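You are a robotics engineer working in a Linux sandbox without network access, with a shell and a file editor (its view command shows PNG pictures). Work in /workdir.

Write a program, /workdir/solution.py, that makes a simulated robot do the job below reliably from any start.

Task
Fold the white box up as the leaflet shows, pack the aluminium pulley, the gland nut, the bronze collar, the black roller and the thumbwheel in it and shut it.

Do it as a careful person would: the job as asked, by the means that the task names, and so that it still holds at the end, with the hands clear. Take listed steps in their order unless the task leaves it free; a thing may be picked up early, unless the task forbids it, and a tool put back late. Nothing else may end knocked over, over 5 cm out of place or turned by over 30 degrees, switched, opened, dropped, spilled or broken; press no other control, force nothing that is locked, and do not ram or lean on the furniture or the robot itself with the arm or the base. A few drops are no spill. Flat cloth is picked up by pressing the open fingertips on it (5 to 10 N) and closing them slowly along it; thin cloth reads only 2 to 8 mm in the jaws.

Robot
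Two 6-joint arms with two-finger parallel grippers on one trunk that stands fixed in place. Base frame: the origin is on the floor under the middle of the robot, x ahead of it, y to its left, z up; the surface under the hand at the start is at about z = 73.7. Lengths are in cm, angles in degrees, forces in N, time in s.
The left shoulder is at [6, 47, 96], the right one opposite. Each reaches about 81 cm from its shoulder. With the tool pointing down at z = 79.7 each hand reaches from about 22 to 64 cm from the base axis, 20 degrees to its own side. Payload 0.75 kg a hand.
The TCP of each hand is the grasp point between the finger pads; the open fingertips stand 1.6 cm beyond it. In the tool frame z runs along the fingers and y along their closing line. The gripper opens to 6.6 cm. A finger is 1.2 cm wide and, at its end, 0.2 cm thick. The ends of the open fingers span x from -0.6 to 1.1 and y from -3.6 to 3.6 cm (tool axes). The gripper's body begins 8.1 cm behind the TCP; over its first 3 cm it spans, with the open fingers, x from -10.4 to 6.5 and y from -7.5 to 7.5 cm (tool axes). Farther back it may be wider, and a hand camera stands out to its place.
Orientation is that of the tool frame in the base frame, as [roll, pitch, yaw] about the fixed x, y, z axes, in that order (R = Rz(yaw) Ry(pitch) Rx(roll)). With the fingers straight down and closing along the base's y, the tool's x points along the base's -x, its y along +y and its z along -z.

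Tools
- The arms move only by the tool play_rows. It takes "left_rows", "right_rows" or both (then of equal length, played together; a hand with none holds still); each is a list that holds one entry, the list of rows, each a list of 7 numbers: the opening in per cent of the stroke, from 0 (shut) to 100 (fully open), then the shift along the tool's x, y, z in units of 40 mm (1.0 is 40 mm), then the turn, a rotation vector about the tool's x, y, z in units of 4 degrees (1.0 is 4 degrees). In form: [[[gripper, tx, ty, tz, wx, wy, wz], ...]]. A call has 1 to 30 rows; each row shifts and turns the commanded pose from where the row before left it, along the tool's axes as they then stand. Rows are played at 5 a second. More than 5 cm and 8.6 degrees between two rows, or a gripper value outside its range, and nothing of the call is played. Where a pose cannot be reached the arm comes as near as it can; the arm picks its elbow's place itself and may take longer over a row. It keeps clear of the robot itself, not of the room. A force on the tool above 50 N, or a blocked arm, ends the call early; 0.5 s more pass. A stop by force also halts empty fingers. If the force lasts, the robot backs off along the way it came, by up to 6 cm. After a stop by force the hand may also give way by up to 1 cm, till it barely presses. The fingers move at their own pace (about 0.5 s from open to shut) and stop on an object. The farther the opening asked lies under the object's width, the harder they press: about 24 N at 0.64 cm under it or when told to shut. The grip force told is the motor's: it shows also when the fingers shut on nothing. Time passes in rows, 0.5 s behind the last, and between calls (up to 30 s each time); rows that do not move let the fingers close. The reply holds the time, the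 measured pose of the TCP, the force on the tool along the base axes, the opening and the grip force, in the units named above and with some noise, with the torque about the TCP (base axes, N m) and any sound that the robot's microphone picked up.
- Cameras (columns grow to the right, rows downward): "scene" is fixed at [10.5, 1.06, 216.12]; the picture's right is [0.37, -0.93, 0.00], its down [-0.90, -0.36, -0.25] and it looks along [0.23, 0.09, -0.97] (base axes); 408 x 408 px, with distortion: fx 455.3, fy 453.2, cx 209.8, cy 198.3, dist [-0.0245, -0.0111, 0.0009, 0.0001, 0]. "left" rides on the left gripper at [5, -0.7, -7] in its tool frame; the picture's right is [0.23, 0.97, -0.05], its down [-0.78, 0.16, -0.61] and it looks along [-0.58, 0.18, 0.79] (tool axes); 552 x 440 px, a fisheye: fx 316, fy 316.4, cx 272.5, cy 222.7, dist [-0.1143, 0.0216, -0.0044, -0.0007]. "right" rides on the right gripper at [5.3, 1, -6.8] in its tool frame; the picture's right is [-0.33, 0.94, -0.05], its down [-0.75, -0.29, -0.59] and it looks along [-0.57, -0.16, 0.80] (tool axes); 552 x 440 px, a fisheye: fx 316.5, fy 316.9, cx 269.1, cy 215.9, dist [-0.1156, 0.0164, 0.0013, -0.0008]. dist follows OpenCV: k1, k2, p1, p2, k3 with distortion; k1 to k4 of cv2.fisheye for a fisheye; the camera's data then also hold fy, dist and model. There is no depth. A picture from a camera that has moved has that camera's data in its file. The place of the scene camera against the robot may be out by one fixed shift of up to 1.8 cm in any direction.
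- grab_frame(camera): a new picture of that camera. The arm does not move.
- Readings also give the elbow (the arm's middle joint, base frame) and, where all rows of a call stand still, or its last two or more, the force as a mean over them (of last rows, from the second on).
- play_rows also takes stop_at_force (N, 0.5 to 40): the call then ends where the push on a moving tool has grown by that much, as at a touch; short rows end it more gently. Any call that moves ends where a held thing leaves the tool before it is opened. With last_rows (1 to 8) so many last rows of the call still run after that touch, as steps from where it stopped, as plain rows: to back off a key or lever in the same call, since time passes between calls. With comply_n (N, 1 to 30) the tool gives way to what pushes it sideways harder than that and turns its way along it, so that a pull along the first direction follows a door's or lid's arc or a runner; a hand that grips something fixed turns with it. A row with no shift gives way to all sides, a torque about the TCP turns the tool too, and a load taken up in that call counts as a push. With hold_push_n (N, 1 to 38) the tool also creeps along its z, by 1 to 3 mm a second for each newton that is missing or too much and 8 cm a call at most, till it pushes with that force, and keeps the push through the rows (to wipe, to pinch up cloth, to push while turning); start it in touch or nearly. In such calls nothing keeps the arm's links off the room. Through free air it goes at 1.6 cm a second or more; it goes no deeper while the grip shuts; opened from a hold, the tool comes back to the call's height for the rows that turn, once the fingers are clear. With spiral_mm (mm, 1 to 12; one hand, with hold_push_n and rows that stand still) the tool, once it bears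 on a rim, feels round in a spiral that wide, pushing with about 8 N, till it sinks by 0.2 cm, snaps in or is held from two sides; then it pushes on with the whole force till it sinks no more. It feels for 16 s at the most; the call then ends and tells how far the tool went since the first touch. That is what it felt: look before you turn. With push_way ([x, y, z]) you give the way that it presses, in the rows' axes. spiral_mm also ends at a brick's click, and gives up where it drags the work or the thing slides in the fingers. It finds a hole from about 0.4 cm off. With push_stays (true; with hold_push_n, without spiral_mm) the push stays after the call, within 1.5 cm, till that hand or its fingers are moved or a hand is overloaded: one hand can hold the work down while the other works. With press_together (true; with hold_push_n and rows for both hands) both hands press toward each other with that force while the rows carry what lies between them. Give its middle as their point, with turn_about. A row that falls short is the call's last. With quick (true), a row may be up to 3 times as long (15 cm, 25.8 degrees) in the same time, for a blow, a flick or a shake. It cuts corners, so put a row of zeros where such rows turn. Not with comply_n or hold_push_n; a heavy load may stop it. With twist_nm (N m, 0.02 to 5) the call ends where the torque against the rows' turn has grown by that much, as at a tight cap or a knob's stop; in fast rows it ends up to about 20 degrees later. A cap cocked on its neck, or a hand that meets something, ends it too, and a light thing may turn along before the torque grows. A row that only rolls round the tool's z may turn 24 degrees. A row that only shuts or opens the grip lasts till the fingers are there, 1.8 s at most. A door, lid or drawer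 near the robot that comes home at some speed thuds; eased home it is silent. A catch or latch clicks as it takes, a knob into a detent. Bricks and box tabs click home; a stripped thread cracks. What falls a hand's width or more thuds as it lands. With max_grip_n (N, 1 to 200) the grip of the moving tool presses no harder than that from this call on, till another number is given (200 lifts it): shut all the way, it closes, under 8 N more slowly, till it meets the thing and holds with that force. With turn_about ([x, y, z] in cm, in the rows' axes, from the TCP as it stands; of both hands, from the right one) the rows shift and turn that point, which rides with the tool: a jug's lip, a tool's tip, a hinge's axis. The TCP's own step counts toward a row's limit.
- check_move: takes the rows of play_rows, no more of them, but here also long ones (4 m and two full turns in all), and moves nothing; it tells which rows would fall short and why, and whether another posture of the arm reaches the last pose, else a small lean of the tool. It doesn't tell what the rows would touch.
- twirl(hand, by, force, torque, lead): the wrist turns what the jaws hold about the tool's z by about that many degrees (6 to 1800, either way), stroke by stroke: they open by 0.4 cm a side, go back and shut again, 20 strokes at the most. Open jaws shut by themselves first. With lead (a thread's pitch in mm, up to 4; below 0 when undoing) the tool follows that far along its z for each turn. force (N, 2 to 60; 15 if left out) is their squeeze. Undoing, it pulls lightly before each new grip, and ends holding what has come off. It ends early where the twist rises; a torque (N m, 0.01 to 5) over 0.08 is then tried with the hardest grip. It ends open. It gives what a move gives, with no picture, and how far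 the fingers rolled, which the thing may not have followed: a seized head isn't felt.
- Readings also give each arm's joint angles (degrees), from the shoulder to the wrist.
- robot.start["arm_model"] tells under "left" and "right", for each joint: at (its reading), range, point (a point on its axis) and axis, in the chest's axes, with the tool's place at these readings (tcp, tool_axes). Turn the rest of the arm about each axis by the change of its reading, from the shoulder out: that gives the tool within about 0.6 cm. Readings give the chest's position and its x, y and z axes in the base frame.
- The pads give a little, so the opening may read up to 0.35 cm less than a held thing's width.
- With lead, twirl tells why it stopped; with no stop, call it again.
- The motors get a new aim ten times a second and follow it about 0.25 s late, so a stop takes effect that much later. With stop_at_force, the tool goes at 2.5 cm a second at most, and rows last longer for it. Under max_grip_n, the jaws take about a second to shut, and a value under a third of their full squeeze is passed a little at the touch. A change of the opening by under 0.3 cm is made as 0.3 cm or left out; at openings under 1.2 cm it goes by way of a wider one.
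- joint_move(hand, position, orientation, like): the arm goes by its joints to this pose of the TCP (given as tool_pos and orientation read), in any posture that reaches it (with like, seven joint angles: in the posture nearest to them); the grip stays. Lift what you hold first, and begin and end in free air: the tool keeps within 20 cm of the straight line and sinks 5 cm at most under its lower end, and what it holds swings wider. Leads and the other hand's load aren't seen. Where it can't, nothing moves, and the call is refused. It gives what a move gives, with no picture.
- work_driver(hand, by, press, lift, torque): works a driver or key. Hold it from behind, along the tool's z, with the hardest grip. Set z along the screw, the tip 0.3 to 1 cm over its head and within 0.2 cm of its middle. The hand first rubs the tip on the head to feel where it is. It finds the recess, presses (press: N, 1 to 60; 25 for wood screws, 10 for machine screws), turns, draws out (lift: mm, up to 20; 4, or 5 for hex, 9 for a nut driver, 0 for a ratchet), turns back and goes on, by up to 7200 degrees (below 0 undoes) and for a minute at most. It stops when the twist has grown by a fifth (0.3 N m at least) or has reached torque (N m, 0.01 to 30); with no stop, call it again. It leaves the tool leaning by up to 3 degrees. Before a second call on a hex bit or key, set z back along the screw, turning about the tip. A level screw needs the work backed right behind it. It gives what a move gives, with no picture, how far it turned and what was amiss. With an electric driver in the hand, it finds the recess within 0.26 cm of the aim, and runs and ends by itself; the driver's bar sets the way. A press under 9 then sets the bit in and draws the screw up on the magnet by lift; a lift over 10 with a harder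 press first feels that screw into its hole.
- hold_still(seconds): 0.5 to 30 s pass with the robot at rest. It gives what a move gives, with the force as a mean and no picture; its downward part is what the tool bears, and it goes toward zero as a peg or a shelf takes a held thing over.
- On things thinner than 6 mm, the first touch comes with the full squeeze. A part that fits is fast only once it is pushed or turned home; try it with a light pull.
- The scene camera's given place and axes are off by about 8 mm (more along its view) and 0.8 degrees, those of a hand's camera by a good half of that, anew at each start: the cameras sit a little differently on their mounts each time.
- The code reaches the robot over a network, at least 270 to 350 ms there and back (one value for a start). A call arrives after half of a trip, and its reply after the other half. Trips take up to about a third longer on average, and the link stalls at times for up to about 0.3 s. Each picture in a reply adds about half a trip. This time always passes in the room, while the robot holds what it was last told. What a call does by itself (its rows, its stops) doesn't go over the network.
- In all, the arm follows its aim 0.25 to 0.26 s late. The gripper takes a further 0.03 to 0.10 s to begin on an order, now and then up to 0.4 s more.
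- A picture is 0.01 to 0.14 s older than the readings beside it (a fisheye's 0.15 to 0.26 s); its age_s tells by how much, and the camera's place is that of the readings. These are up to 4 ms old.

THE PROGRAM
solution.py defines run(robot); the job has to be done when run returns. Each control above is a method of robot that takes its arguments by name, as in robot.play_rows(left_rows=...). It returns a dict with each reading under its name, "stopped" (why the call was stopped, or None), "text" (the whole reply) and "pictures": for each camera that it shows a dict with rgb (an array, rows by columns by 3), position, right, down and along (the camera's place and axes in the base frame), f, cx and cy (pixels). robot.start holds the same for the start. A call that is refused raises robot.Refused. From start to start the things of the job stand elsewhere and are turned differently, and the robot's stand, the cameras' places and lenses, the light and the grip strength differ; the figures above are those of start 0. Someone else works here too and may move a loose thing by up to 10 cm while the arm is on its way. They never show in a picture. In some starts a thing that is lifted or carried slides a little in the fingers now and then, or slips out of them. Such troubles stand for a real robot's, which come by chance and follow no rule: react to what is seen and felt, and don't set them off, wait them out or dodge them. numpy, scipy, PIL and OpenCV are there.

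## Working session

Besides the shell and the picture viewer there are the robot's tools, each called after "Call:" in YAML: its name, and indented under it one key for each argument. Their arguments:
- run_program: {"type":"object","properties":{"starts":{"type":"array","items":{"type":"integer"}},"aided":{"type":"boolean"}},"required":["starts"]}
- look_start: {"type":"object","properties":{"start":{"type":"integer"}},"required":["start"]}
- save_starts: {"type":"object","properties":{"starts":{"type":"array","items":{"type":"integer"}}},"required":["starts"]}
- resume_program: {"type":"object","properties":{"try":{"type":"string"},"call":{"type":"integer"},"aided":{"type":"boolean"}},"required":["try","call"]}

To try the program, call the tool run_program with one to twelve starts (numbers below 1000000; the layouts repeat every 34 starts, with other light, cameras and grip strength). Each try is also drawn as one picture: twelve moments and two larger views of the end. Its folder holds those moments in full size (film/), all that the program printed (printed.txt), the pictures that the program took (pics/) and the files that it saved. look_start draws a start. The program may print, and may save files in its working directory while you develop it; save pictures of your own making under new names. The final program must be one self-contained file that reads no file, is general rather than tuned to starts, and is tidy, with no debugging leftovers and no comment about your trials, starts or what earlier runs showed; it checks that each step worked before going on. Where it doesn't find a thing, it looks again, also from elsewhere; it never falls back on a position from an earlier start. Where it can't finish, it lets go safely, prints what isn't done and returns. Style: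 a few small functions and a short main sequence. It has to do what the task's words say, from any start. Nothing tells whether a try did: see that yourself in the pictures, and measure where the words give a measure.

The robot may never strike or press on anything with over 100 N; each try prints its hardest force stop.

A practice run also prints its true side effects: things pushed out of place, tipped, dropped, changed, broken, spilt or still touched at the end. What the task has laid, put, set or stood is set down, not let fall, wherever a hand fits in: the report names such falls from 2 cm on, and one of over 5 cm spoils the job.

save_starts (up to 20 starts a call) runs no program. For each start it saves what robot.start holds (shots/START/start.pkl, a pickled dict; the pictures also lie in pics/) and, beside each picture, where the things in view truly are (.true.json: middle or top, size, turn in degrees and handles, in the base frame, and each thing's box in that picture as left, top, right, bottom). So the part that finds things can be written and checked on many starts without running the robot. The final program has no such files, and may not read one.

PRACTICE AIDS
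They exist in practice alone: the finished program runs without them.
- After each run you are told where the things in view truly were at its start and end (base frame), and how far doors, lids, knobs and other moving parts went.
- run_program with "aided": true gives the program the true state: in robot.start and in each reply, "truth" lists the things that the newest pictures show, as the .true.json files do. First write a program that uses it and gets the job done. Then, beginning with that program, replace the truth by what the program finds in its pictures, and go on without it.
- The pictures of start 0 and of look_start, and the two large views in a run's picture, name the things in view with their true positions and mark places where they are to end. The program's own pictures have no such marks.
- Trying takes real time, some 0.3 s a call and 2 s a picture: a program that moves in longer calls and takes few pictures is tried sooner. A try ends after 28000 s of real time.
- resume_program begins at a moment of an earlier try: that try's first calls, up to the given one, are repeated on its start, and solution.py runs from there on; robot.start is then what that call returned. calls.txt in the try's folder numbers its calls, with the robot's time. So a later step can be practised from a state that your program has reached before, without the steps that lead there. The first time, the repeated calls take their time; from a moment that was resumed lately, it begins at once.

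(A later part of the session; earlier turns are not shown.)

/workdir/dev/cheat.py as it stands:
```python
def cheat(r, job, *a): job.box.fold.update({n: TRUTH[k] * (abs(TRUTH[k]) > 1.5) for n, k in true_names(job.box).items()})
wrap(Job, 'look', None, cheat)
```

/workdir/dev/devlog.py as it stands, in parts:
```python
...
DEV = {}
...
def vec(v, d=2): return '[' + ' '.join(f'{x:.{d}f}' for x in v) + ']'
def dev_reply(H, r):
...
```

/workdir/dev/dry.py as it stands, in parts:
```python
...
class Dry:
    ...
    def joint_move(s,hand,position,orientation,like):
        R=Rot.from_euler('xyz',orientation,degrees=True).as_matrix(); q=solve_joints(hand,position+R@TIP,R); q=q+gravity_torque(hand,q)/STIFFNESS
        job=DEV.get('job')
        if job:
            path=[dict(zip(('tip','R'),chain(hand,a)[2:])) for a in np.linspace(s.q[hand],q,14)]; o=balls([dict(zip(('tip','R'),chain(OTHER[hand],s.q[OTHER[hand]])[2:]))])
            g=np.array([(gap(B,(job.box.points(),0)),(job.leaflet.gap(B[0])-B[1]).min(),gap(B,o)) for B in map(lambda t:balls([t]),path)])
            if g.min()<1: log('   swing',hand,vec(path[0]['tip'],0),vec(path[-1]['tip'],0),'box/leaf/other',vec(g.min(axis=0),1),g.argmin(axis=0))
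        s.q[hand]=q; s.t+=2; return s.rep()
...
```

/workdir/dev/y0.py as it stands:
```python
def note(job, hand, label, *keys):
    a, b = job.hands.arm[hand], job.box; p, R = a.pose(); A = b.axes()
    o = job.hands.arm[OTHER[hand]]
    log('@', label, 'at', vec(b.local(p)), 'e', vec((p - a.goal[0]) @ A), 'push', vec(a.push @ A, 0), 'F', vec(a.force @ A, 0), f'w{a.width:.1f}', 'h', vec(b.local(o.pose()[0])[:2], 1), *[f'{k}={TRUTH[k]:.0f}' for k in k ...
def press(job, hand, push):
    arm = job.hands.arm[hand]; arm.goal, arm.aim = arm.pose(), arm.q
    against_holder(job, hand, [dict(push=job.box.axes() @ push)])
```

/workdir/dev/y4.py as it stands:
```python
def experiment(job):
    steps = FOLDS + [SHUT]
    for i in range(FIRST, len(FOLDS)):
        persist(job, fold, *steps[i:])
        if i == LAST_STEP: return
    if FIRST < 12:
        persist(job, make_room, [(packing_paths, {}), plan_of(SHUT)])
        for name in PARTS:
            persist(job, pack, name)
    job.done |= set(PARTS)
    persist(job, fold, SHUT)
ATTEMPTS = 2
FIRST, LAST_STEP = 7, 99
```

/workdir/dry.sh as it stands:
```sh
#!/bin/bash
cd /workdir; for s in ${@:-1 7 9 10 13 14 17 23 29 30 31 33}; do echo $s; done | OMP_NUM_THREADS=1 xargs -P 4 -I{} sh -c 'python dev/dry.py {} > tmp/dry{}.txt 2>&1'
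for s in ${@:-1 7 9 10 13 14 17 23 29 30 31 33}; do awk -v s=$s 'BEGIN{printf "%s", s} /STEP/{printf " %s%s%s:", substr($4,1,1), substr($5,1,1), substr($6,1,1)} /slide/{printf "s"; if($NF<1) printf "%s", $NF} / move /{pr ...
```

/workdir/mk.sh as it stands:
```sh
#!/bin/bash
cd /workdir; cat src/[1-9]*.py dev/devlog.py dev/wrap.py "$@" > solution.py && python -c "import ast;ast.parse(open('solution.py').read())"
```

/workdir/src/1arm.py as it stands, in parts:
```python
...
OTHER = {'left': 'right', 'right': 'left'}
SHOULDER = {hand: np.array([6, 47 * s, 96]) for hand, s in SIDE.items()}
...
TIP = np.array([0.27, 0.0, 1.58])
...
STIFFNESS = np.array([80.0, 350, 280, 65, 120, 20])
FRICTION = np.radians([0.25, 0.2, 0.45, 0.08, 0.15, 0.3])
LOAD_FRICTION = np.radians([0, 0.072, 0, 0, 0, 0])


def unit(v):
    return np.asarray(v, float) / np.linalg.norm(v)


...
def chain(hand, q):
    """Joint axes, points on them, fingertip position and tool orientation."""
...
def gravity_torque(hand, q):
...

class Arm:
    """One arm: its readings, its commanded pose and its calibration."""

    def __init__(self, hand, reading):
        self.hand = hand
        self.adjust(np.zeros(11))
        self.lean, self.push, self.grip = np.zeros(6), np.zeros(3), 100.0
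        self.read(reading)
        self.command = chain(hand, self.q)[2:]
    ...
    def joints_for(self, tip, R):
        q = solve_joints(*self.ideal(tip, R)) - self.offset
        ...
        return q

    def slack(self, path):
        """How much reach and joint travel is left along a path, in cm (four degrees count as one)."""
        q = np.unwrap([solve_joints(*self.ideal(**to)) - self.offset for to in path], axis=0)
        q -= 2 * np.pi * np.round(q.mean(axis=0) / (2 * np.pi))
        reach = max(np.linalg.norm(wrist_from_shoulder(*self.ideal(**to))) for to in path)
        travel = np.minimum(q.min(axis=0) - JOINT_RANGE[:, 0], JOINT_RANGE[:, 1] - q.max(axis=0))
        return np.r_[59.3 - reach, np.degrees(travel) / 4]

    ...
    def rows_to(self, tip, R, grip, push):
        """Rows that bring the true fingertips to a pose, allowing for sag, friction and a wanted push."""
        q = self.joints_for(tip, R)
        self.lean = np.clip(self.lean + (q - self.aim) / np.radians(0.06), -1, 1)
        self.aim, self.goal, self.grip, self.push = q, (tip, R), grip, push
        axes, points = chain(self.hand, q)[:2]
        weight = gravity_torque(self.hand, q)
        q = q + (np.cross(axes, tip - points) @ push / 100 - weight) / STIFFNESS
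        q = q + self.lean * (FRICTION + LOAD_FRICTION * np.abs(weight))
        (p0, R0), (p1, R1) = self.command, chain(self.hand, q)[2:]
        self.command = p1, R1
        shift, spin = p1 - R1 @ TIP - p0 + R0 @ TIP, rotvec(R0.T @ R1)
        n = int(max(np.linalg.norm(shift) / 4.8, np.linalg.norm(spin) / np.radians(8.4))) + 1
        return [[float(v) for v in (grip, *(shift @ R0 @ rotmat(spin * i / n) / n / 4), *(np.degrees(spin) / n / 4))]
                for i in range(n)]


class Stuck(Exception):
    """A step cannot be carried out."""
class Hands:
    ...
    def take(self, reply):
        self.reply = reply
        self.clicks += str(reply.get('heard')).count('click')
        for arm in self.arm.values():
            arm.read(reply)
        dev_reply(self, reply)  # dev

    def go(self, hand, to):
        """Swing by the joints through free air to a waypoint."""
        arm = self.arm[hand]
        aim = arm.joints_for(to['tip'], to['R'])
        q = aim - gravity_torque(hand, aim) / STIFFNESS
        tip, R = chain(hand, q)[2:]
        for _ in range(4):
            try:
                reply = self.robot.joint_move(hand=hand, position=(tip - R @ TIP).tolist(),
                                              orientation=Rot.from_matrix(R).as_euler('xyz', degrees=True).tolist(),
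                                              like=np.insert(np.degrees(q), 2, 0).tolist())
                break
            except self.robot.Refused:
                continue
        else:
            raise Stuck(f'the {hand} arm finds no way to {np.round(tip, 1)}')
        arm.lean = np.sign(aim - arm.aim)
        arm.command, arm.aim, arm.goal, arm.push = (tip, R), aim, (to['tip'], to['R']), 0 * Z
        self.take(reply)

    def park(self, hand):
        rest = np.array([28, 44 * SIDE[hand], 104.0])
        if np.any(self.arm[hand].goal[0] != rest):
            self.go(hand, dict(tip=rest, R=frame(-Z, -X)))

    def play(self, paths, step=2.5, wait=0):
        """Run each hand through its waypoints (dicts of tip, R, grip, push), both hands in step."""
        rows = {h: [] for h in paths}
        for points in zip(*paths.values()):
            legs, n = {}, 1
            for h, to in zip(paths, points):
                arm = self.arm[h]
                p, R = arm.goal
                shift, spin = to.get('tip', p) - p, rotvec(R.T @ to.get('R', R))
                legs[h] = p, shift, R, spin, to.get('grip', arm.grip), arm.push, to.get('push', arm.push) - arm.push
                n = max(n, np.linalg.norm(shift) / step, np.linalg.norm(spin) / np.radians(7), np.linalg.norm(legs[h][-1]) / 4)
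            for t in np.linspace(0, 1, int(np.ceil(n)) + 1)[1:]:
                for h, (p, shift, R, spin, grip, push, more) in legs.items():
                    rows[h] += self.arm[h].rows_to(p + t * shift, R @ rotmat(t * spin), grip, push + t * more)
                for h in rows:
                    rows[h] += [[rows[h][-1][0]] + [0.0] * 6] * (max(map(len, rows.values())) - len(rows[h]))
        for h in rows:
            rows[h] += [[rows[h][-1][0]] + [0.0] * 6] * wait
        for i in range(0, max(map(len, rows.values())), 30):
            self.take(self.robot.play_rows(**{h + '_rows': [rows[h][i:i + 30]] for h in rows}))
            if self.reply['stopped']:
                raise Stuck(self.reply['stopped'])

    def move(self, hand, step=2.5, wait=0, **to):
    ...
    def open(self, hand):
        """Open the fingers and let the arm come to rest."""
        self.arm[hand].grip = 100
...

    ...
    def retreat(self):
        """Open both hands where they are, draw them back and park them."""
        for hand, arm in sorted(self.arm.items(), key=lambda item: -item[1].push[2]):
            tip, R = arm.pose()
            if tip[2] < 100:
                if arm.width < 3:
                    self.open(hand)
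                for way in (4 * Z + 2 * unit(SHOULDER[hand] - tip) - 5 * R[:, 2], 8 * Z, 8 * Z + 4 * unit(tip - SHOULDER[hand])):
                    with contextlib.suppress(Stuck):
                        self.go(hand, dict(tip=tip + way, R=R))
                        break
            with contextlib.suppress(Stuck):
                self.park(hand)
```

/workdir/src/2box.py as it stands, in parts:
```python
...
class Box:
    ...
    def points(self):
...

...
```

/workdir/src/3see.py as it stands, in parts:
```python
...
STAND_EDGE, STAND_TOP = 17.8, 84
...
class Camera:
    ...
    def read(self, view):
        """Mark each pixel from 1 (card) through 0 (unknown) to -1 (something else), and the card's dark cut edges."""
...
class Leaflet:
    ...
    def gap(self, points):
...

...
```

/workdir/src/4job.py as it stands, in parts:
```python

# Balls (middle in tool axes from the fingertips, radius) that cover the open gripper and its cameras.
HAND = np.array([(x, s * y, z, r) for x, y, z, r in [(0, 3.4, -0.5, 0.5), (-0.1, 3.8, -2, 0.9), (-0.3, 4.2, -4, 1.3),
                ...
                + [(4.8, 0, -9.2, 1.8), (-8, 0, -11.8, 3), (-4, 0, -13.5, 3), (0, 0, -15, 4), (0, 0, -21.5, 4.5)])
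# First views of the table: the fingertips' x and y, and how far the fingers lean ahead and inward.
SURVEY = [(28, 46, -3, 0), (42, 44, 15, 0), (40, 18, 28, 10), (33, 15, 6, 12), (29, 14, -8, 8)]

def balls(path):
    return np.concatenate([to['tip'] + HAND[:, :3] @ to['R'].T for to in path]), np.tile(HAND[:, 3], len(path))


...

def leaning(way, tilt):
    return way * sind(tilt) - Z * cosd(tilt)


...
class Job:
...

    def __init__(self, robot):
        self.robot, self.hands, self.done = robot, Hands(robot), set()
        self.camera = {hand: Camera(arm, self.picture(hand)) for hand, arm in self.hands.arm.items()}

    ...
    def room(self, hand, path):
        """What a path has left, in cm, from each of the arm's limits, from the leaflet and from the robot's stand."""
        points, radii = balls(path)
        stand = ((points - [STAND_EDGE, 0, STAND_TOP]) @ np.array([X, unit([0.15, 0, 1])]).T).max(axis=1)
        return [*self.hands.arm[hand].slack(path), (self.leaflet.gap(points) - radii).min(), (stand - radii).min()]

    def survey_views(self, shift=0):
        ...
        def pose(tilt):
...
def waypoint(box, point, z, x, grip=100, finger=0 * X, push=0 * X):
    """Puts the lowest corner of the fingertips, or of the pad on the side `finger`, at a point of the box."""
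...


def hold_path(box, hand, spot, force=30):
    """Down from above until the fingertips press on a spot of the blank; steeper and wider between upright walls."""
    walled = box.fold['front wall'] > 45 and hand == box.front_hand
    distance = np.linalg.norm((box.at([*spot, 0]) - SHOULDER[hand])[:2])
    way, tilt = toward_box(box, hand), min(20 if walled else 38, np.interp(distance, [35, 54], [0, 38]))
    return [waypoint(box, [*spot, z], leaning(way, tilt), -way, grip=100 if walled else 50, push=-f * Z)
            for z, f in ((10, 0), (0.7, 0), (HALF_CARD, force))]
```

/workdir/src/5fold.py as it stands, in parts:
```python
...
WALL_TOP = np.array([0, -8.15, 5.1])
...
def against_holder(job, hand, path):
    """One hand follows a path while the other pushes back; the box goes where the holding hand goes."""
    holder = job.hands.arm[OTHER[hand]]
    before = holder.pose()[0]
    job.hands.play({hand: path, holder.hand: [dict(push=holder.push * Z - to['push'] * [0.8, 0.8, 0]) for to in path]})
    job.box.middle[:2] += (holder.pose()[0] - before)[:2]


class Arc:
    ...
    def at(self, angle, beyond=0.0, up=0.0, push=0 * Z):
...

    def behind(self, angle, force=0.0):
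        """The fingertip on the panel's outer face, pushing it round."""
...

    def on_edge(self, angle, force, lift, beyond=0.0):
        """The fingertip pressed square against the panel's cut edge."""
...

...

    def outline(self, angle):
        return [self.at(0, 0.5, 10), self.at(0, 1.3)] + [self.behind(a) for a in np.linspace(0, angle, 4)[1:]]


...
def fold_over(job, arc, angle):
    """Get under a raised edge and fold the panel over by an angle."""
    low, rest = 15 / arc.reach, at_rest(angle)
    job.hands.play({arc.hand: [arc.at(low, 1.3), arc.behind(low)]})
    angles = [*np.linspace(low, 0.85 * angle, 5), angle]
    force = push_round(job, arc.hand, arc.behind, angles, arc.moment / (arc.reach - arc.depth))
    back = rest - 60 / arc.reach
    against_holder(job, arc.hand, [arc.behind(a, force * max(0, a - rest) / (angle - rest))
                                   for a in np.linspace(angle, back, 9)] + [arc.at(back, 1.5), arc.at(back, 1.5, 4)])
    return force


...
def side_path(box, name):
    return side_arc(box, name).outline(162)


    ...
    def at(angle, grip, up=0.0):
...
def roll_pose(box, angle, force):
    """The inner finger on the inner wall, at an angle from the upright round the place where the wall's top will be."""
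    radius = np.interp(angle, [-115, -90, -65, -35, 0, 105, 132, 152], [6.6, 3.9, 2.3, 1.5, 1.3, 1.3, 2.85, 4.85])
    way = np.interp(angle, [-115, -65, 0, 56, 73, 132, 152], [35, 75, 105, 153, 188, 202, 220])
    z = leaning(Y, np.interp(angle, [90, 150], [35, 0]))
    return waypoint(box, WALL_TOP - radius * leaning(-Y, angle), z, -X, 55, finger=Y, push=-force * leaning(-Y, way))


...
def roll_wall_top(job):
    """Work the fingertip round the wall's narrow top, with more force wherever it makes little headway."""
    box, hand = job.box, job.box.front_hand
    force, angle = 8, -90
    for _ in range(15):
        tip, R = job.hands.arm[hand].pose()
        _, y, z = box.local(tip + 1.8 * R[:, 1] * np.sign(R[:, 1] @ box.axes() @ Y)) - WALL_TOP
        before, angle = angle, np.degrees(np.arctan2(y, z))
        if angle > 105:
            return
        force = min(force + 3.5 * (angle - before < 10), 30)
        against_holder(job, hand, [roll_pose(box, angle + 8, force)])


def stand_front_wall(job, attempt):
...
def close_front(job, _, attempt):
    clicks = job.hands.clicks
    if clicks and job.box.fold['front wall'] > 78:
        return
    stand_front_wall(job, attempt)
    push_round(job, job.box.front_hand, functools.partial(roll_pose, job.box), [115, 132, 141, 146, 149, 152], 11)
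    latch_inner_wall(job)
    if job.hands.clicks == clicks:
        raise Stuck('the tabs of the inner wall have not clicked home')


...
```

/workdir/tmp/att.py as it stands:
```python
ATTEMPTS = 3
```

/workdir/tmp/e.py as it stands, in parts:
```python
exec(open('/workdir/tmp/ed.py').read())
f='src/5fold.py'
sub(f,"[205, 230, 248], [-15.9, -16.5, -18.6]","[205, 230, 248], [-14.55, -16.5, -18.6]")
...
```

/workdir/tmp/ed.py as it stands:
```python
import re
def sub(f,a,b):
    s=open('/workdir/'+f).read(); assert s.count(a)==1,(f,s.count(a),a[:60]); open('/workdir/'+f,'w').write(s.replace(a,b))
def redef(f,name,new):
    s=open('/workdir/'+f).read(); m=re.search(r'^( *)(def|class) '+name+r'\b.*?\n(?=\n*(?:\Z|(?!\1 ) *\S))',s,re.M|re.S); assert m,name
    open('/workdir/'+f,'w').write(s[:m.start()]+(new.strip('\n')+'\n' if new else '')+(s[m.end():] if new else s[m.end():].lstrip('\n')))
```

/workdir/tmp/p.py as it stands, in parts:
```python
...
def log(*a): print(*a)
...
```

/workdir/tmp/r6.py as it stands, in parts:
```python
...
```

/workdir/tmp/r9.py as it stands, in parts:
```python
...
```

```bash
cd /workdir && cat dev/dry.py | cut -c1-260; grep -n 'class Leaflet' -A32 src/3see.py; sed -n 1,8p src/3see.py
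```

```text
import sys
exec(open('/workdir/tmp/p.py').read())
LAY={s:fake(s) for s in (list(map(int,sys.argv[1:])) or STARTS)}
class Dry:
    class Refused(Exception): pass
    def __init__(s,n):
        s.start=pickle.load(open(f'/workdir/shots/{n}/start.pkl','rb')); s.start.pop('truth',0); s.q={h:np.radians(np.delete(s.start[h+'_joint angles'],2)) for h in SIDE}; s.t=0; s.calls=0; s.pics=0; s.w=dict.fromkeys(SIDE,6.6)
    def rep(s):
        r=dict(s.start); r['time_s']=s.t; r['text']='left_'; s.calls+=1
        for h,q in s.q.items():
            p,R=chain(h,q)[2:]; r[h+'_tool_pos']=p-R@TIP; r[h+'_orientation']=Rot.from_matrix(R).as_euler('xyz',degrees=True); r[h+'_joint angles']=np.degrees(np.insert(q,2,0)); r[h+'_width']=s.w[h]
        return r
    def joint_move(s,hand,position,orientation,like):
        R=Rot.from_euler('xyz',orientation,degrees=True).as_matrix(); q=solve_joints(hand,position+R@TIP,R); q=q+gravity_torque(hand,q)/STIFFNESS
        job=DEV.get('job')
        if job:
            path=[dict(zip(('tip','R'),chain(hand,a)[2:])) for a in np.linspace(s.q[hand],q,14)]; o=balls([dict(zip(('tip','R'),chain(OTHER[hand],s.q[OTHER[hand]])[2:]))])
            g=np.array([(gap(B,(job.box.points(),0)),(job.leaflet.gap(B[0])-B[1]).min(),gap(B,o)) for B in map(lambda t:balls([t]),path)])
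            if g.min()<1: log('   swing',hand,vec(path[0]['tip'],0),vec(path[-1]['tip'],0),'box/leaf/other',vec(g.min(axis=0),1),g.argmin(axis=0))
        s.q[hand]=q; s.t+=2; return s.rep()
    def play_rows(s,**k):
        for h in s.q:
            if h+'_rows' in k:
                rows=k[h+'_rows'][0]; assert 0<len(rows)<=30; s.q[h]=DEV['H'].arm[h].aim; s.w[h]=max(rows[-1][0]*.066,DEV.get('held',.2)); n=len(rows)
        s.t+=.9+n/5; return s.rep()
    def grab_frame(s,camera): s.pics+=1; return s.start
def survey(job,*a):
    job.__dict__.update({k:v for k,v in LAY[S].__dict__.items() if k not in('hands','camera')}); DEV['job']=job; DEV['real']=dict(job.parts)
    job.survey_views()
    for h in SIDE: print('close',len([job.snap(h,to) for to in job.close_poses(h)])); job.hands.park(h)
Job.survey=survey; Camera.read=lambda s,v:v
track=lambda views,leaflet,box,*a:(box,0)
find_parts=lambda views,middle,span,least:{n:p for n,p in DEV['real'].items() if np.all(np.abs(p-middle)[:2]<span)}
exec(open('dev/wrap.py').read())
wrap(G,'move_part',lambda job,hand,name,path:DEV.update(held=2*PARTS[name][0]),lambda r,job,hand,name,path:(DEV.update(held=.2),DEV['real'].update({name:np.r_[path[-1]['tip'][:2],job.ground]})))
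wrap(G,'latch_inner_wall',lambda job:DEV.update(held=.8),lambda r,job:(DEV.update(held=.2),setattr(job.hands,'clicks',job.hands.clicks+2)))
real_over=fold_over; fold_over=lambda *a:real_over(*a)+10
def log(*a):
    a=' '.join(map(str,a))
    if not any(w in a for w in(' look ',' glance ',' part ')): print(a)
for S in LAY:
    DEV.clear(); DEV.update(dry=1,quiet=1); print('=====',S); d=Dry(S); run(d); print('calls',d.calls,'pics',d.pics)
195:class Leaflet:
196-    """The leaflet's stand, which the hands and the box keep clear of."""
197-
198-    def __init__(self, views, box):
199-        ground = level(box.middle[2])
200-        card = sum(sample(view.card * (1 - view.silhouette(box.faces())), view.pixels(ground)) for view in views)
201-        x, y, yaw = match([np.clip(card, -1, 1)], mirrored([(2, -21), (2, 21)]), [(-5, -24), (2, -24), (2, 24), (-5, 24)],
202-                          np.radians(np.arange(-70, 71, 2)), 0)
203-        self.axes = turn(Z, yaw)
204-        self.foot = [x, y, box.middle[2]] - 2 * self.axes[:, 0]
205-
206-    def gap(self, points):
207-        x, y, z = ((points - self.foot) @ self.axes).T
208-        beyond = np.array([0.45 * z - 0.89 * x, np.abs(y) - 21, z - 27])
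209-        return np.linalg.norm(np.maximum(beyond, 0), axis=0) + np.minimum(beyond.max(axis=0), 0)
210-
211-    def mask(self, view):
212-        corners = [(x, y, z) for x, z in ((-0.7, 0), (13, 28), (21, 0)) for y in np.linspace(-22, 22, 5)]
213-        hull = cv2.convexHull(view.pixels(self.foot + corners @ self.axes.T).astype(np.float32))
214-        return fill(view.card.shape, [hull[:, 0]])
215-
216-
217-def mosaic(views, points, show):
218-    """The mean of show(colours) over the views, on a level grid of points; colours are logarithms against the wood."""
219-    total, weights = 0, 0.05
220-    for view in views:
221-        pixels, away = view.pixels(points), np.linalg.norm(points - view.place, axis=2)
222-        weight = sample(view.camera.clear, pixels) * (40 * (view.place[2] - points[0, 0, 2]) / away ** 2) ** 3
223-        total = total + weight[..., None] * show(np.log((sample(view.rgb, pixels) + 10) / (view.camera.wood_rgb + 10)))
224-        weights = weights + weight[..., None]
225-    return total / weights
226-
227-


# The robot's base plate reaches this far ahead and this high; only flat card passes under it.
STAND_EDGE, STAND_TOP = 17.8, 84
STAND = rim([(x, y, STAND_TOP - 1) for y, x in mirrored([(65, -30), (65, STAND_EDGE + 0.5)])])
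CELL = 0.5
GRID = np.dstack(np.meshgrid(np.arange(0, 100, CELL), np.arange(-80, 80, CELL)))
```

```bash
cd /workdir && cp -r src bak/src_055 && cat > tmp/e1.py <<'E'
from ed import *
A='src/1arm.py'; J='src/4job.py'; F='src/5fold.py'; P='src/6pack.py'; S='src/3see.py'
s=open('/workdir/'+J).read()
i=s.index('# Balls (middle'); j=s.index('# First views'); hand=s[i:j]
k=s.index('def balls'); l=s.index('def leaning'); fns=s[k:l]
open('/workdir/'+J,'w').write(s[:i]+s[j:k]+s[l:])
sub(A,"0, 0, 0])\n\n\ndef unit","0, 0, 0])\n# A joint that is asked for more than this counts as blocked.\nMOST_TORQUE = STIFFNESS * np.radians(6.6)\n"+hand+"\n\ndef unit")
sub(A,"class Arm:",fns+"class Arm:")
sub(A,'''How much reach and joint travel is left along a path, in cm (four degrees count as one).''','''How much reach, joint travel and waist torque is left along a path, in cm (4 degrees or 0.2 N m count as one).''')
sub(A,'''        return np.r_[59.3 - reach, np.degrees(travel) / 4]''','''        twist = max(abs(np.cross(to['tip'] - SHOULDER[self.hand], to.get('push', Z))[2]) for to in path) / 100
        return np.r_[59.3 - reach, np.degrees(travel) / 4, (MOST_TORQUE[0] - twist) / 0.2]''')
sub(A,'''        weight = gravity_torque(self.hand, q)
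        q = q + (np.cross(axes, tip - points) @ push / 100 - weight) / STIFFNESS
''','''        weight, torque = gravity_torque(self.hand, q), np.cross(axes, tip - points) @ push / 100
        q = q + (torque / max(1, *np.abs(torque) / MOST_TORQUE) - weight) / STIFFNESS
''')
sub(A,'''    def __init__(self, robot):
        self.robot = robot
''','''    """Both arms. free_air(points) tells how far some points are from everything but the hands."""

    def __init__(self, robot, free_air):
        self.robot, self.free_air = robot, free_air
''')
redef(A,'go','''
    def crowding(self, hand, start, end):
        """How close a swing between two sets of joint angles comes to anything, and how far it sinks, summed along it."""
        arm, (tip, R) = self.arm[hand], self.arm[OTHER[hand]].goal
        path = [dict(zip(('tip', 'R'), arm.pose(q))) for q in np.linspace(start, end, int(10 * np.abs(end - start).max()) + 2)]
        (points, radii), other = balls(path), balls([dict(tip=tip, R=R)])
        gaps = np.minimum(self.free_air(points), (cdist(points, other[0]) - other[1]).min(axis=1)) - radii
        heights = np.array([to['tip'][2] for to in path])
        gaps = np.minimum(gaps.reshape(len(path), -1).min(axis=1), heights - min(heights[[0, -1]]) + 6)
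        return np.maximum(2.5 - gaps, 0).sum()

    def swing(self, hand, aim):
        arm = self.arm[hand]
        q = aim - gravity_torque(hand, aim) / STIFFNESS
        tip, R = chain(hand, q)[2:]
        for _ in range(4):
            with contextlib.suppress(self.robot.Refused):
                reply = self.robot.joint_move(hand=hand, position=(tip - R @ TIP).tolist(),
                                              orientation=Rot.from_matrix(R).as_euler('xyz', degrees=True).tolist(),
                                              like=np.insert(np.degrees(q), 2, 0).tolist())
                arm.lean = np.sign(aim - arm.aim)
                arm.command, arm.aim, arm.goal, arm.push = (tip, R), aim, arm.pose(aim), 0 * Z
                return self.take(reply)
        raise Stuck(f'the {hand} arm finds no way to {np.round(tip, 1)}')

    def go(self, hand, to):
        """Swing by the joints through free air to a waypoint, with the shoulder raised on the way where that is needed."""
        start, end = self.arm[hand].q, self.arm[hand].joints_for(to['tip'], to['R'])
        ways = [[end]] + [[start + t * (end - start) - [0, lift, 0, 0, 0, 0] for t in stops] + [end]
                          for lift in (0.2, 0.45) for stops in ([0.5], [0], [1], [0, 1])]

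        def cost(way):
            return sum(3 + self.crowding(hand, a, b) for a, b in zip([start] + way, way))
        dev_way(hand, to, ways, cost)  # dev
        for aim in ways[0] if cost(ways[0]) < 6 else min(ways, key=cost):
            self.swing(hand, aim)
''')
sub(A,"if np.any(self.arm[hand].goal[0] != rest):","if not np.allclose(self.arm[hand].goal[0], rest):")
sub(A,'''        dev_reply(self, reply)  # dev
''','''        dev_reply(self, reply)  # dev
        if reply['stopped']:
            raise Stuck(reply['stopped'])
''')
sub(A,'''            if self.reply['stopped']:
                raise Stuck(self.reply['stopped'])
''','')
sub(A,'''                if arm.width < 3:
                    self.open(hand)
''','''                with contextlib.suppress(Stuck):
                    if arm.width < 3:
                        self.open(hand)
''')
sub(J,'''        self.robot, self.hands, self.done = robot, Hands(robot), set()
''','''        self.robot, self.hands, self.done = robot, Hands(robot, self.free_air), set()
        self.box = self.leaflet = self.table = self.ground = self.parts = None
''')
sub(J,'''        stand = ((points - [STAND_EDGE, 0, STAND_TOP]) @ np.array([X, unit([0.15, 0, 1])]).T).max(axis=1)
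        return [*self.hands.arm[hand].slack(path), (self.leaflet.gap(points) - radii).min(), (stand - radii).min()]
''','''        return [*self.hands.arm[hand].slack(path), (self.leaflet.gap(points) - radii).min(), (stand_gap(points) - radii).min()]

    def free_air(self, points):
        gaps = [stand_gap(points)]
        if self.leaflet:
            gaps += [self.leaflet.gap(points), cdist(points, self.box.points()).min(axis=1), points[:, 2] - self.box.middle[2] - 2]
        return np.min(gaps, axis=0)
''')
sub(J,'''def leaning(''','''def stand_gap(points):
    return ((points - [STAND_EDGE, 0, STAND_TOP]) @ np.array([X, unit([0.15, 0, 1])]).T).max(axis=1)


def leaning(''')
sub(F,'''    job.hands.play({hand: path, holder.hand: [dict(push=holder.push * Z - to['push'] * [0.8, 0.8, 0]) for to in path]})
''','''    pushes = [to['push'] * [0.8, 0.8, 0] for to in path]
    job.hands.play({hand: path, holder.hand: [dict(push=holder.push * Z - p / max(1, np.linalg.norm(p) / 13)) for p in pushes]})
''')
sub(J,"spot, force=30):","spot, force=33):")
sub(F,'''    def outline(self, angle):
        return [self.at(0, 0.5, 10), self.at(0, 1.3)] + [self.behind(a) for a in np.linspace(0, angle, 4)[1:]]''','''    def outline(self, angle, force=0):
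        return [self.at(0, 0.5, 10), self.on_edge(0, force, 0, 1.3)] + [self.behind(a) for a in np.linspace(0, angle, 4)[1:]]''')
sub(F,".outline(162)",".outline(162, 18)")
sub(F,'''    against_holder(job, arc.hand, [arc.behind(a, force * max(0, a - rest) / (angle - rest))
                                   for a in np.linspace(angle, back, 9)] + [arc.at(back, 1.5), arc.at(back, 1.5, 4)])
''','''    path = [arc.behind(a, force * max(0, a - rest) / (angle - rest)) for a in [angle] * 10 + [*np.linspace(angle, back, 9)]]
    against_holder(job, arc.hand, path + [arc.at(back, 1.5), arc.at(back, 1.5, 4)])
''')
sub(F,"Get under a raised edge and fold the panel over by an angle.","Get under a raised edge, fold the panel over by an angle and keep it there a moment.")
sub(F,'''    return waypoint(box, WALL_TOP - radius * leaning(-Y, angle), z, -X, 55, finger=Y, push=-force * leaning(-Y, way))
''','''    push = -force * leaning(-Y, way)
    push[1] = min(push[1], 4.5 + 0.15 * push[2])
    return waypoint(box, WALL_TOP - radius * leaning(-Y, angle), z, -X, 55, finger=Y, push=push)
''')
sub(F,'''        against_holder(job, hand, [roll_pose(box, angle + 8, force)])
''','''        against_holder(job, hand, [roll_pose(box, angle + 8, force)])
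    raise Stuck('the inner wall does not go over the ears')
''')
sub(P,"    for _ in range(4):\n        area","    for _ in range(6):\n        area")
E
cd tmp && python e1.py && cd .. && cat >> dev/devlog.py <<'E'
def dev_way(hand, to, ways, cost):
    if cost(ways[0]) >= 6 and DEV.get('dry'):
        c = [cost(w) for w in ways]; log('   way', hand, vec(DEV['H'].arm[hand].goal[0], 0), vec(to['tip'], 0), f'{c[0]:.0f} -> #{np.argmin(c)} {min(c):.0f}')
E
cat tmp/p.py | cut -c1-250 | head -30; ./mk.sh; time ./dry.sh; grep -h 'way\|swing' tmp/dry1.txt tmp/dry23.txt
```

```text
import pickle,sys,time,glob,os
os.chdir('/workdir')
for f in sorted(glob.glob('src/[1-9]*.py'))+['dev/devlog.py']: exec(compile(open(f).read(),f,'exec'))
def log(*a): print(*a)
STARTS=[1,7,9,10,13,14,17,23,29,30,31,33]
def load(s):
    st,T,D=pickle.load(open(f'runs/041_start{s}/views.pkl','rb'))
    cams={h:Camera(Arm(h,st),st['pictures'][h]) for h in SIDE}; V=[]
    for h,kind,pic,q in D:
        v=View(pic); v.kind=kind; v.hand=h; v.qr=q; V.append(v)
    for h,c in cams.items(): c.share=c.learn([v for v in V if v.hand==h and v.kind=='survey'])
    for v in V: cams[v.hand].read(v); v.q=v.q+0.41*(v.qr-v.q)
    return cams,V,T
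def grey(a,lo=-1,hi=1): return np.clip((a-lo)/(hi-lo)*255,0,255).astype(np.uint8)
def sheet(ims,n,name='tmp/v.png'):
    ims=list(ims); ims+=[ims[0]*0]*(-len(ims)%n); im=np.vstack([np.hstack(ims[i:i+n]) for i in range(0,len(ims),n)])
    cv2.imwrite(name,im[...,::-1] if im.ndim==3 else im)
def loadcal(s):
    cams,V,T=load(s); box,C=pickle.load(open(f'tmp/cal{s}.pkl','rb'))
    for c,e in zip(cams.values(),C.reshape(2,-1)): c.arm.adjust(e)
    for v in V: v.camera.locate(v)
    return cams,V,T,box
def truepos(T,box,n):
    b=T['white box']; return box.middle+turn(Z,box.yaw-np.radians(b['yaw']))@(np.array(T[n]['centre'])-b['centre'])

def fake(s):
    name=f'tmp/lay{s}.pkl'
    if not os.path.exists(name):
        cams,V,T,box=loadcal(s); S=[v for v in V if v.kind=='survey']; g=box.middle[2]-.15
        pickle.dump(dict(box=box,leaflet=Leaflet(S,box),table=find_table(S,box),ground=g,parts=find_parts(S,[48,0,g],(30,62),.2)),open(name,'wb'))
1(r: Hands.__init__() missing 1 required positional )
7(r: Hands.__init__() missing 1 required positional )
9(r: Hands.__init__() missing 1 required positional )
10(r: Hands.__init__() missing 1 required positional )
13(r: Hands.__init__() missing 1 required positional )
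14(r: Hands.__init__() missing 1 required positional )
17(r: Hands.__init__() missing 1 required positional )
23(r: Hands.__init__() missing 1 required positional )
29(r: Hands.__init__() missing 1 required positional )
30(r: Hands.__init__() missing 1 required positional )
31(r: Hands.__init__() missing 1 required positional )
33(r: Hands.__init__() missing 1 required positional )
real	0m2.864s
user	0m5.141s
sys	0m0.427s
```

```bash
cd /workdir && grep -n 'Hands(' tmp/p.py dev/*.py | cut -c1-300
```

```text
tmp/p.py:33:    job.hands=Hands(R); job.camera={h:Camera(a,R.start['pictures'][h]) for h,a in job.hands.arm.items()}
dev/e23.py:20:    H = Hands(robot); DEV['quiet'] = 1
dev/x0.py:7:    H=Hands(robot)
```

```bash
cd /workdir && sed -i 's/job.hands=Hands(R);/job.hands=Hands(R,job.free_air);/' tmp/p.py; time ./dry.sh; grep -h 'way\|swing' tmp/dry1.txt tmp/dry23.txt; grep -c ' way ' tmp/dry*.txt | tr '\n' ' '
```

```text
1 fs:m ns:ms nfe: nbe: fbe:s ffe:s fw: bw:s fw: nw: f: N:m C:m R:m T:m P:m l: 1073
7 fs:ms ns:s nfe: nbe:s fbe:s ffe:s fw: bw:mms fw: nw: f:s N:m C:m R:m T:m P:m l: 1168
9 fs:ms ns:s nfe:s nbe:ms fbe:s ffe:s fw: bw:s fw: nw: f: N:m C:m R:m T:m P:m l: 1151
10 fs:mms ns:s nfe: nbe: fbe:s ffe:s fw: bw:s fw: nw: f: N:m C:m R:m T:m P:m l: 1100
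13 fs:ms ns:s nfe:s nbe:ms fbe:s ffe:s fw: bw:ms fw: nw: f: N:m C:m R:mm T:m P:m l: 1192
14 fs:s ns:s nfe: nbe: fbe:ms ffe:ms fw: bw:s fw:s nw:s f:s0.3 N:m C:m R:m T:mm P:m l:s 1216
17 fs:m ns:mmms nfe: nbe: fbe:s ffe:s fw: bw:s fw: nw: f: N:m C:m R:m T:m P:m l: 1119
23 fs:ms ns:s nfe:s nbe:s fbe:ms ffe:s fw: bw:s fw: nw: f: N:m C:m R:m T:m P:m l: 1155
29 fs:ms ns:ms nfe: nbe:s fbe:s ffe:s fw: bw:s fw: nw: f: N:m C:m R:m T:m P:m l: 1130
30 fs:ms ns:s nfe: nbe:ms fbe:s ffe:s fw: bw:s fw:ss nw: f:ss N:m C:m R:m T:m P:m l: 1221
31 fs:mmms ns:s nfe: nbe: fbe:ms ffe:s fw: bw:s fw:s nw:s f:s N:m C:m R:m T:m P:m l: 1200
33 fs:mm ns:mms nfe: nbe: fbe:s ffe:s fw: bw:s fw: nw: f: N:mm C:m R:m T:m P:m l: 1139
   way left [26 11 86] [33 12 90] 15 -> #1 6
   way left [37 16 86] [22 -3 89] 29 -> #1 6
   swing left [34 7 89] [28 44 104] box/leaf/other [0.5 26.6 14.2] [3 0 0]
   way left [29 5 90] [30 5 85] 23 -> #1 6
   way left [22 -8 89] [28 15 85] 27 -> #1 6
   way right [30 -24 86] [35 -21 85] 53 -> #5 6
   way left [19 31 92] [22 31 83] 16 -> #3 7
   swing left [35 7 88] [28 44 104] box/leaf/other [0.9 30.0 14.2] [3 0 0]
tmp/dry.txt:0 tmp/dry1.txt:2 tmp/dry10.txt:2 tmp/dry13.txt:2 tmp/dry14.txt:5 tmp/dry17.txt:4 tmp/dry23.txt:4 tmp/dry29.txt:3 tmp/dry30.txt:1 tmp/dry31.txt:2 tmp/dry33.txt:0 tmp/dry7.txt:2 tmp/dry9.txt:4 
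real	1m15.275s
user	2m25.314s
sys	0m2.849s
```

```bash
cd /workdir && grep -H ' way ' tmp/dry[0-9]*.txt | awk '$NF>8' | cut -c5-; grep -H 'swing' tmp/dry[0-9]*.txt | grep 'other \[-\|other \[[0-9.]* -\| -[0-9.]*\] \[[0-9]* [0-9]* [0-9]*\]$' | cut -c5- | head -20; cat dev/y0.py dev/y4.py > dev/y9.py; cat >> dev/y9.py <<'E'
FIRST, LAST_STEP, ATTEMPTS = 6, 6, 1
E
python mkx.py dev/y9.py 111 100
```

```text
dry30.txt:   swing right [30 -4 82] [28 -44 104] box/leaf/other [7.1 23.5 -0.4] [0 0 0]
```

Call:
resume_program:
  try: "054_start111"
  call: 313
  aided: true

```text
start 111: the program ran to its end; ended at 754 s after 59 calls; force stops 0; side effects: none; picture: runs/056_start111/film.png
truly, at the start (base frame, cm): white box middle [40.4, -12.7, 73.2], turned 38.0 degrees; aluminium pulley middle [34.2, -41.2, 74.0], turned 29.0 degrees; white box inside top [40.3, -12.5, 73.4], turned 38.0 degrees; gland nut middle [26.8, -31.2, 74.0], turned 52.0 degrees; bronze collar middle [46.9, 26.7, 74.1], turned 14.0 degrees; black roller middle [55.9, -37.6, 74.0], turned -174.0 degrees; thumbwheel middle [58.3, 26.7, 73.9], turned -105.0 degrees; white box left front ear middle [37.1, -29.0, 73.2], turned to -0.0 degrees (shut 90.0, open 0.0); white box wall top middle [48.8, -23.4, 73.2], turned to -0.0 degrees (shut 90.0, open 0.0); white box inner wall middle [50.6, -25.6, 73.2], turned to -0.0 degrees (shut 90.0, open 0.0); white box front wall middle [47.0, -21.1, 73.2], turned to -0.0 degrees (shut 90.0, open 0.0); white box right lid wing middle [36.4, 11.2, 73.2], turned to 0.0 degrees (shut 90.0, open 0.0); white box lid middle [27.4, 3.7, 73.2], turned to -0.0 degrees (shut 90.0, open 0.0); white box left side middle [30.4, -20.6, 73.2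], turned to 0.0 degrees (shut 90.0, open 0.0); white box back wall middle [33.7, -4.3, 73.2], turned to -0.0 degrees (shut 90.0, open 0.0); white box right back ear middle [43.7, 3.6, 73.2], turned to 0.0 degrees (shut 90.0, open 0.0)
truly, at the end (base frame, cm): white box middle [35.8, -5.2, 73.2], turned 12.0 degrees; aluminium pulley middle [34.2, -41.2, 74.0], turned 29.0 degrees; white box inside top [35.8, -5.0, 73.4], turned 12.0 degrees; gland nut middle [27.4, -46.3, 74.0], turned 3.0 degrees; bronze collar middle [57.6, 38.0, 74.1], turned 31.0 degrees; black roller middle [55.9, -37.6, 74.0], turned -174.0 degrees; thumbwheel middle [58.3, 26.7, 73.9], turned -105.0 degrees; white box lid flap middle [29.4, 24.8, 73.2], turned to 0.0 degrees (shut 90.0, open 0.0); white box wall top middle [37.4, -12.9, 78.4], turned to 81.6 degrees (shut 90.0, open 0.0); white box lid middle [31.5, 15.3, 73.2], turned to -0.0 degrees (shut 90.0, open 0.0); white box right lid wing middle [42.8, 18.0, 73.2], turned to 0.1 degrees (shut 90.0, open 0.0); white box front wall middle [37.5, -13.2, 75.8], turned to 89.5 degrees (shut 90.0, open 0.0); white box inner wall middle [37.3, -12.5, 75.9], turned to 97.5 degrees (shut 90.0, open 0.0)
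truly, parts that move: white box left front ear turns from 90 (shut) to 0 (open) degrees: -0 at the start, -76.4 to 160 on the way, 89.6 at the end; white box wall top turns from 90 (shut) to 0 (open) degrees: -0 at the start, -0.2 to 97.4 on the way, 81.6 at the end; white box inner wall turns from 90 (shut) to 0 (open) degrees: -0 at the start, -0 to 110.9 on the way, 97.5 at the end; white box front wall turns from 90 (shut) to 0 (open) degrees: -0 at the start, -2.7 to 91 on the way, 89.5 at the end; white box right lid wing turns from 90 (shut) to 0 (open) degrees: 0 at the start, 0 to 0.1 on the way, 0.1 at the end; white box lid turns from 90 (shut) to 0 (open) degrees: -0 at the start, -0.1 to 0.4 on the way, -0 at the end; white box left side turns from 90 (shut) to 0 (open) degrees: 0 at the start, 0 to 160.6 on the way, 89.9 at the end; white box back wall turns from 90 (shut) to 0 (open) degrees: -0 at the start, -0.5 to 0.7 on the way, -0 at the end
```

```bash
cd /workdir && python tmp/r9.py 056:111 693 745 F T I Lfe Rfe | sed 's/ l\[[^]]*\] P\[[^]]*\]//' | head -32
```

```text
696 r[0.2 -15.6 1.4] P[0 0 0] e[0.0 0.1 0.1] F[-8 -2 4] b[0.0 0.0] 37/2/26/86/85
700 r[0.0 -9.4 5.4] P[-0 4 -1] e[-0.1 0.3 0.1] F[-9 -7 4] b[0.0 0.0] 90/4/26/90/90
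701 r[0.0 -9.1 5.3] P[-0 4 -4] e[-0.1 0.1 0.0] F[-10 -8 8] b[0.0 0.0] 90/10/36/90/90
702 r[0.1 -9.0 5.3] P[-0 4 -5] e[-0.1 0.0 0.1] F[-7 -7 10] b[0.0 0.0] 91/12/39/100/97
704 r[0.1 -8.9 5.2] P[-0 3 -9] e[-0.1 -0.1 0.1] F[-6 -8 13] b[0.0 0.0] 91/13/42/100/97
705 r[0.1 -8.9 5.2] P[-0 3 -11] e[-0.0 -0.1 0.1] F[-10 -6 14] b[0.0 0.0] 91/13/44/100/97
706 r[0.1 -8.9 5.1] P[-0 2 -15] e[-0.0 -0.1 0.1] F[-8 -6 16] b[0.0 0.0] 91/14/46/100/97
707 r[0.1 -8.7 5.0] P[-0 2 -18] e[-0.0 0.0 0.0] F[-4 -5 18] b[0.0 0.0] 91/20/50/100/98
708 r[0.1 -8.6 4.8] P[-0 1 -22] e[-0.0 0.0 0.0] F[-7 -3 19] b[0.0 0.0] 91/27/50/100/98
709 r[0.1 -8.6 4.1] P[-0 0 -28] e[-0.0 -0.0 -0.5] F[0 1 15] b[0.0 0.0] 88/64/50/92/92
711 r[0.1 -8.7 3.5] P[0 -7 -28] e[-0.0 -0.3 -0.6] F[-3 5 15] b[0.0 0.0] 88/97/49/90/90
713 r[0.4 -8.2 2.9] P[0 -4 -10] e[0.2 -0.3 0.0] F[-9 -2 11] b[0.0 0.0] 89/97/54/90/90
714 r[0.4 -8.1 2.0] P[0 -5 -9] e[0.3 -0.5 -0.0] F[-7 -1 8] b[0.0 0.0] 89/97/62/90/90
716 r[0.5 -7.9 1.6] P[0 -5 -7] e[0.4 -0.3 0.1] F[-8 -2 10] b[0.0 0.0] 89/97/62/90/90
717 r[0.5 -7.9 1.5] P[0 -5 -7] e[0.4 -0.2 0.3] F[-7 -2 10] b[0.0 0.0] 89/97/62/90/90
718 r[0.6 -7.8 1.3] P[0 -6 -7] e[0.5 -0.1 0.5] F[-8 -1 12] b[0.0 0.0] 89/97/62/90/90
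719 r[0.6 -7.8 1.3] P[0 -7 -8] e[0.5 -0.1 0.5] F[1 6 11] b[0.0 0.0] 89/97/62/90/90
720 r[0.6 -7.8 1.3] P[0 -8 -9] e[0.5 -0.1 0.5] F[-5 4 12] b[0.0 0.0] 89/97/62/90/90
721 r[0.6 -7.8 1.3] P[0 -9 -11] e[0.5 -0.1 0.5] F[0 8 14] b[0.0 0.0] 89/97/62/90/90
722 r[0.6 -7.8 1.3] P[0 -10 -12] e[0.5 -0.1 0.4] F[-8 2 16] b[0.0 0.0] 89/97/62/90/90
725 r[0.6 -7.8 1.4] P[0 -8 2] e[0.3 -0.1 -0.0] F[6 13 -10] b[-0.0 -0.2] 90/69/111/90/90
727 r[0.6 -8.1 1.3] P[0 -14 -3] e[0.2 -0.4 -0.1] F[5 18 -6] b[-0.1 -0.3] 90/71/109/90/90
728 r[0.7 -8.1 1.2] P[0 -14 -9] e[0.3 -0.4 0.1] F[-8 9 13] b[-0.2 -0.3] 90/82/99/90/90
730 r[0.7 -8.1 0.9] P[0 -13 -10] e[0.3 -0.4 0.1] F[0 11 13] b[-0.2 -0.3] 90/82/99/90/90
732 r[0.7 -8.0 0.6] P[0 -10 -9] e[0.3 -0.4 0.1] F[-6 4 10] b[-0.2 -0.3] 90/82/99/90/90
735 r[0.8 -8.0 9.0] P[0 0 0] e[0.4 -0.3 0.0] F[-2 -1 -6] b[-0.2 -0.3] 90/82/98/90/90
737 r[-15.6 -36.4 30.8] P[0 0 0] e[0.4 0.1 0.2] F[6 1 4] b[-0.2 -0.3] 90/82/98/90/90
740 r[-15.9 -36.2 30.8] P[0 0 0] e[0.4 0.1 0.2] F[6 1 4] b[-0.1 -0.4] 90/82/98/90/90
743 r[-15.9 -36.3 30.8] P[0 0 0] e[0.4 0.1 0.2] F[7 0 4] b[-0.1 -0.4] 90/82/98/90/90
745 r[-15.9 -36.3 30.8] P[0 0 0] e[0.4 0.1 0.2] F[7 1 4] b[-0.1 -0.4] 90/82/98/90/90
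```

```bash
cd /workdir && cat > tmp/e1.py <<'E'
from ed import *
F='src/5fold.py'
sub(F,"(angle - before < 10), 30)","(angle - before < 10), 34)")
sub(F,"for _ in range(15):","for _ in range(18):")
sub(F,"[115, 132, 141, 146, 149, 152], 11)","[115, 132, 141, 146, 150], 11)")
E
cd tmp && python e1.py && cd ..
./mk.sh tmp/att.py
```

```text
(no output)
```

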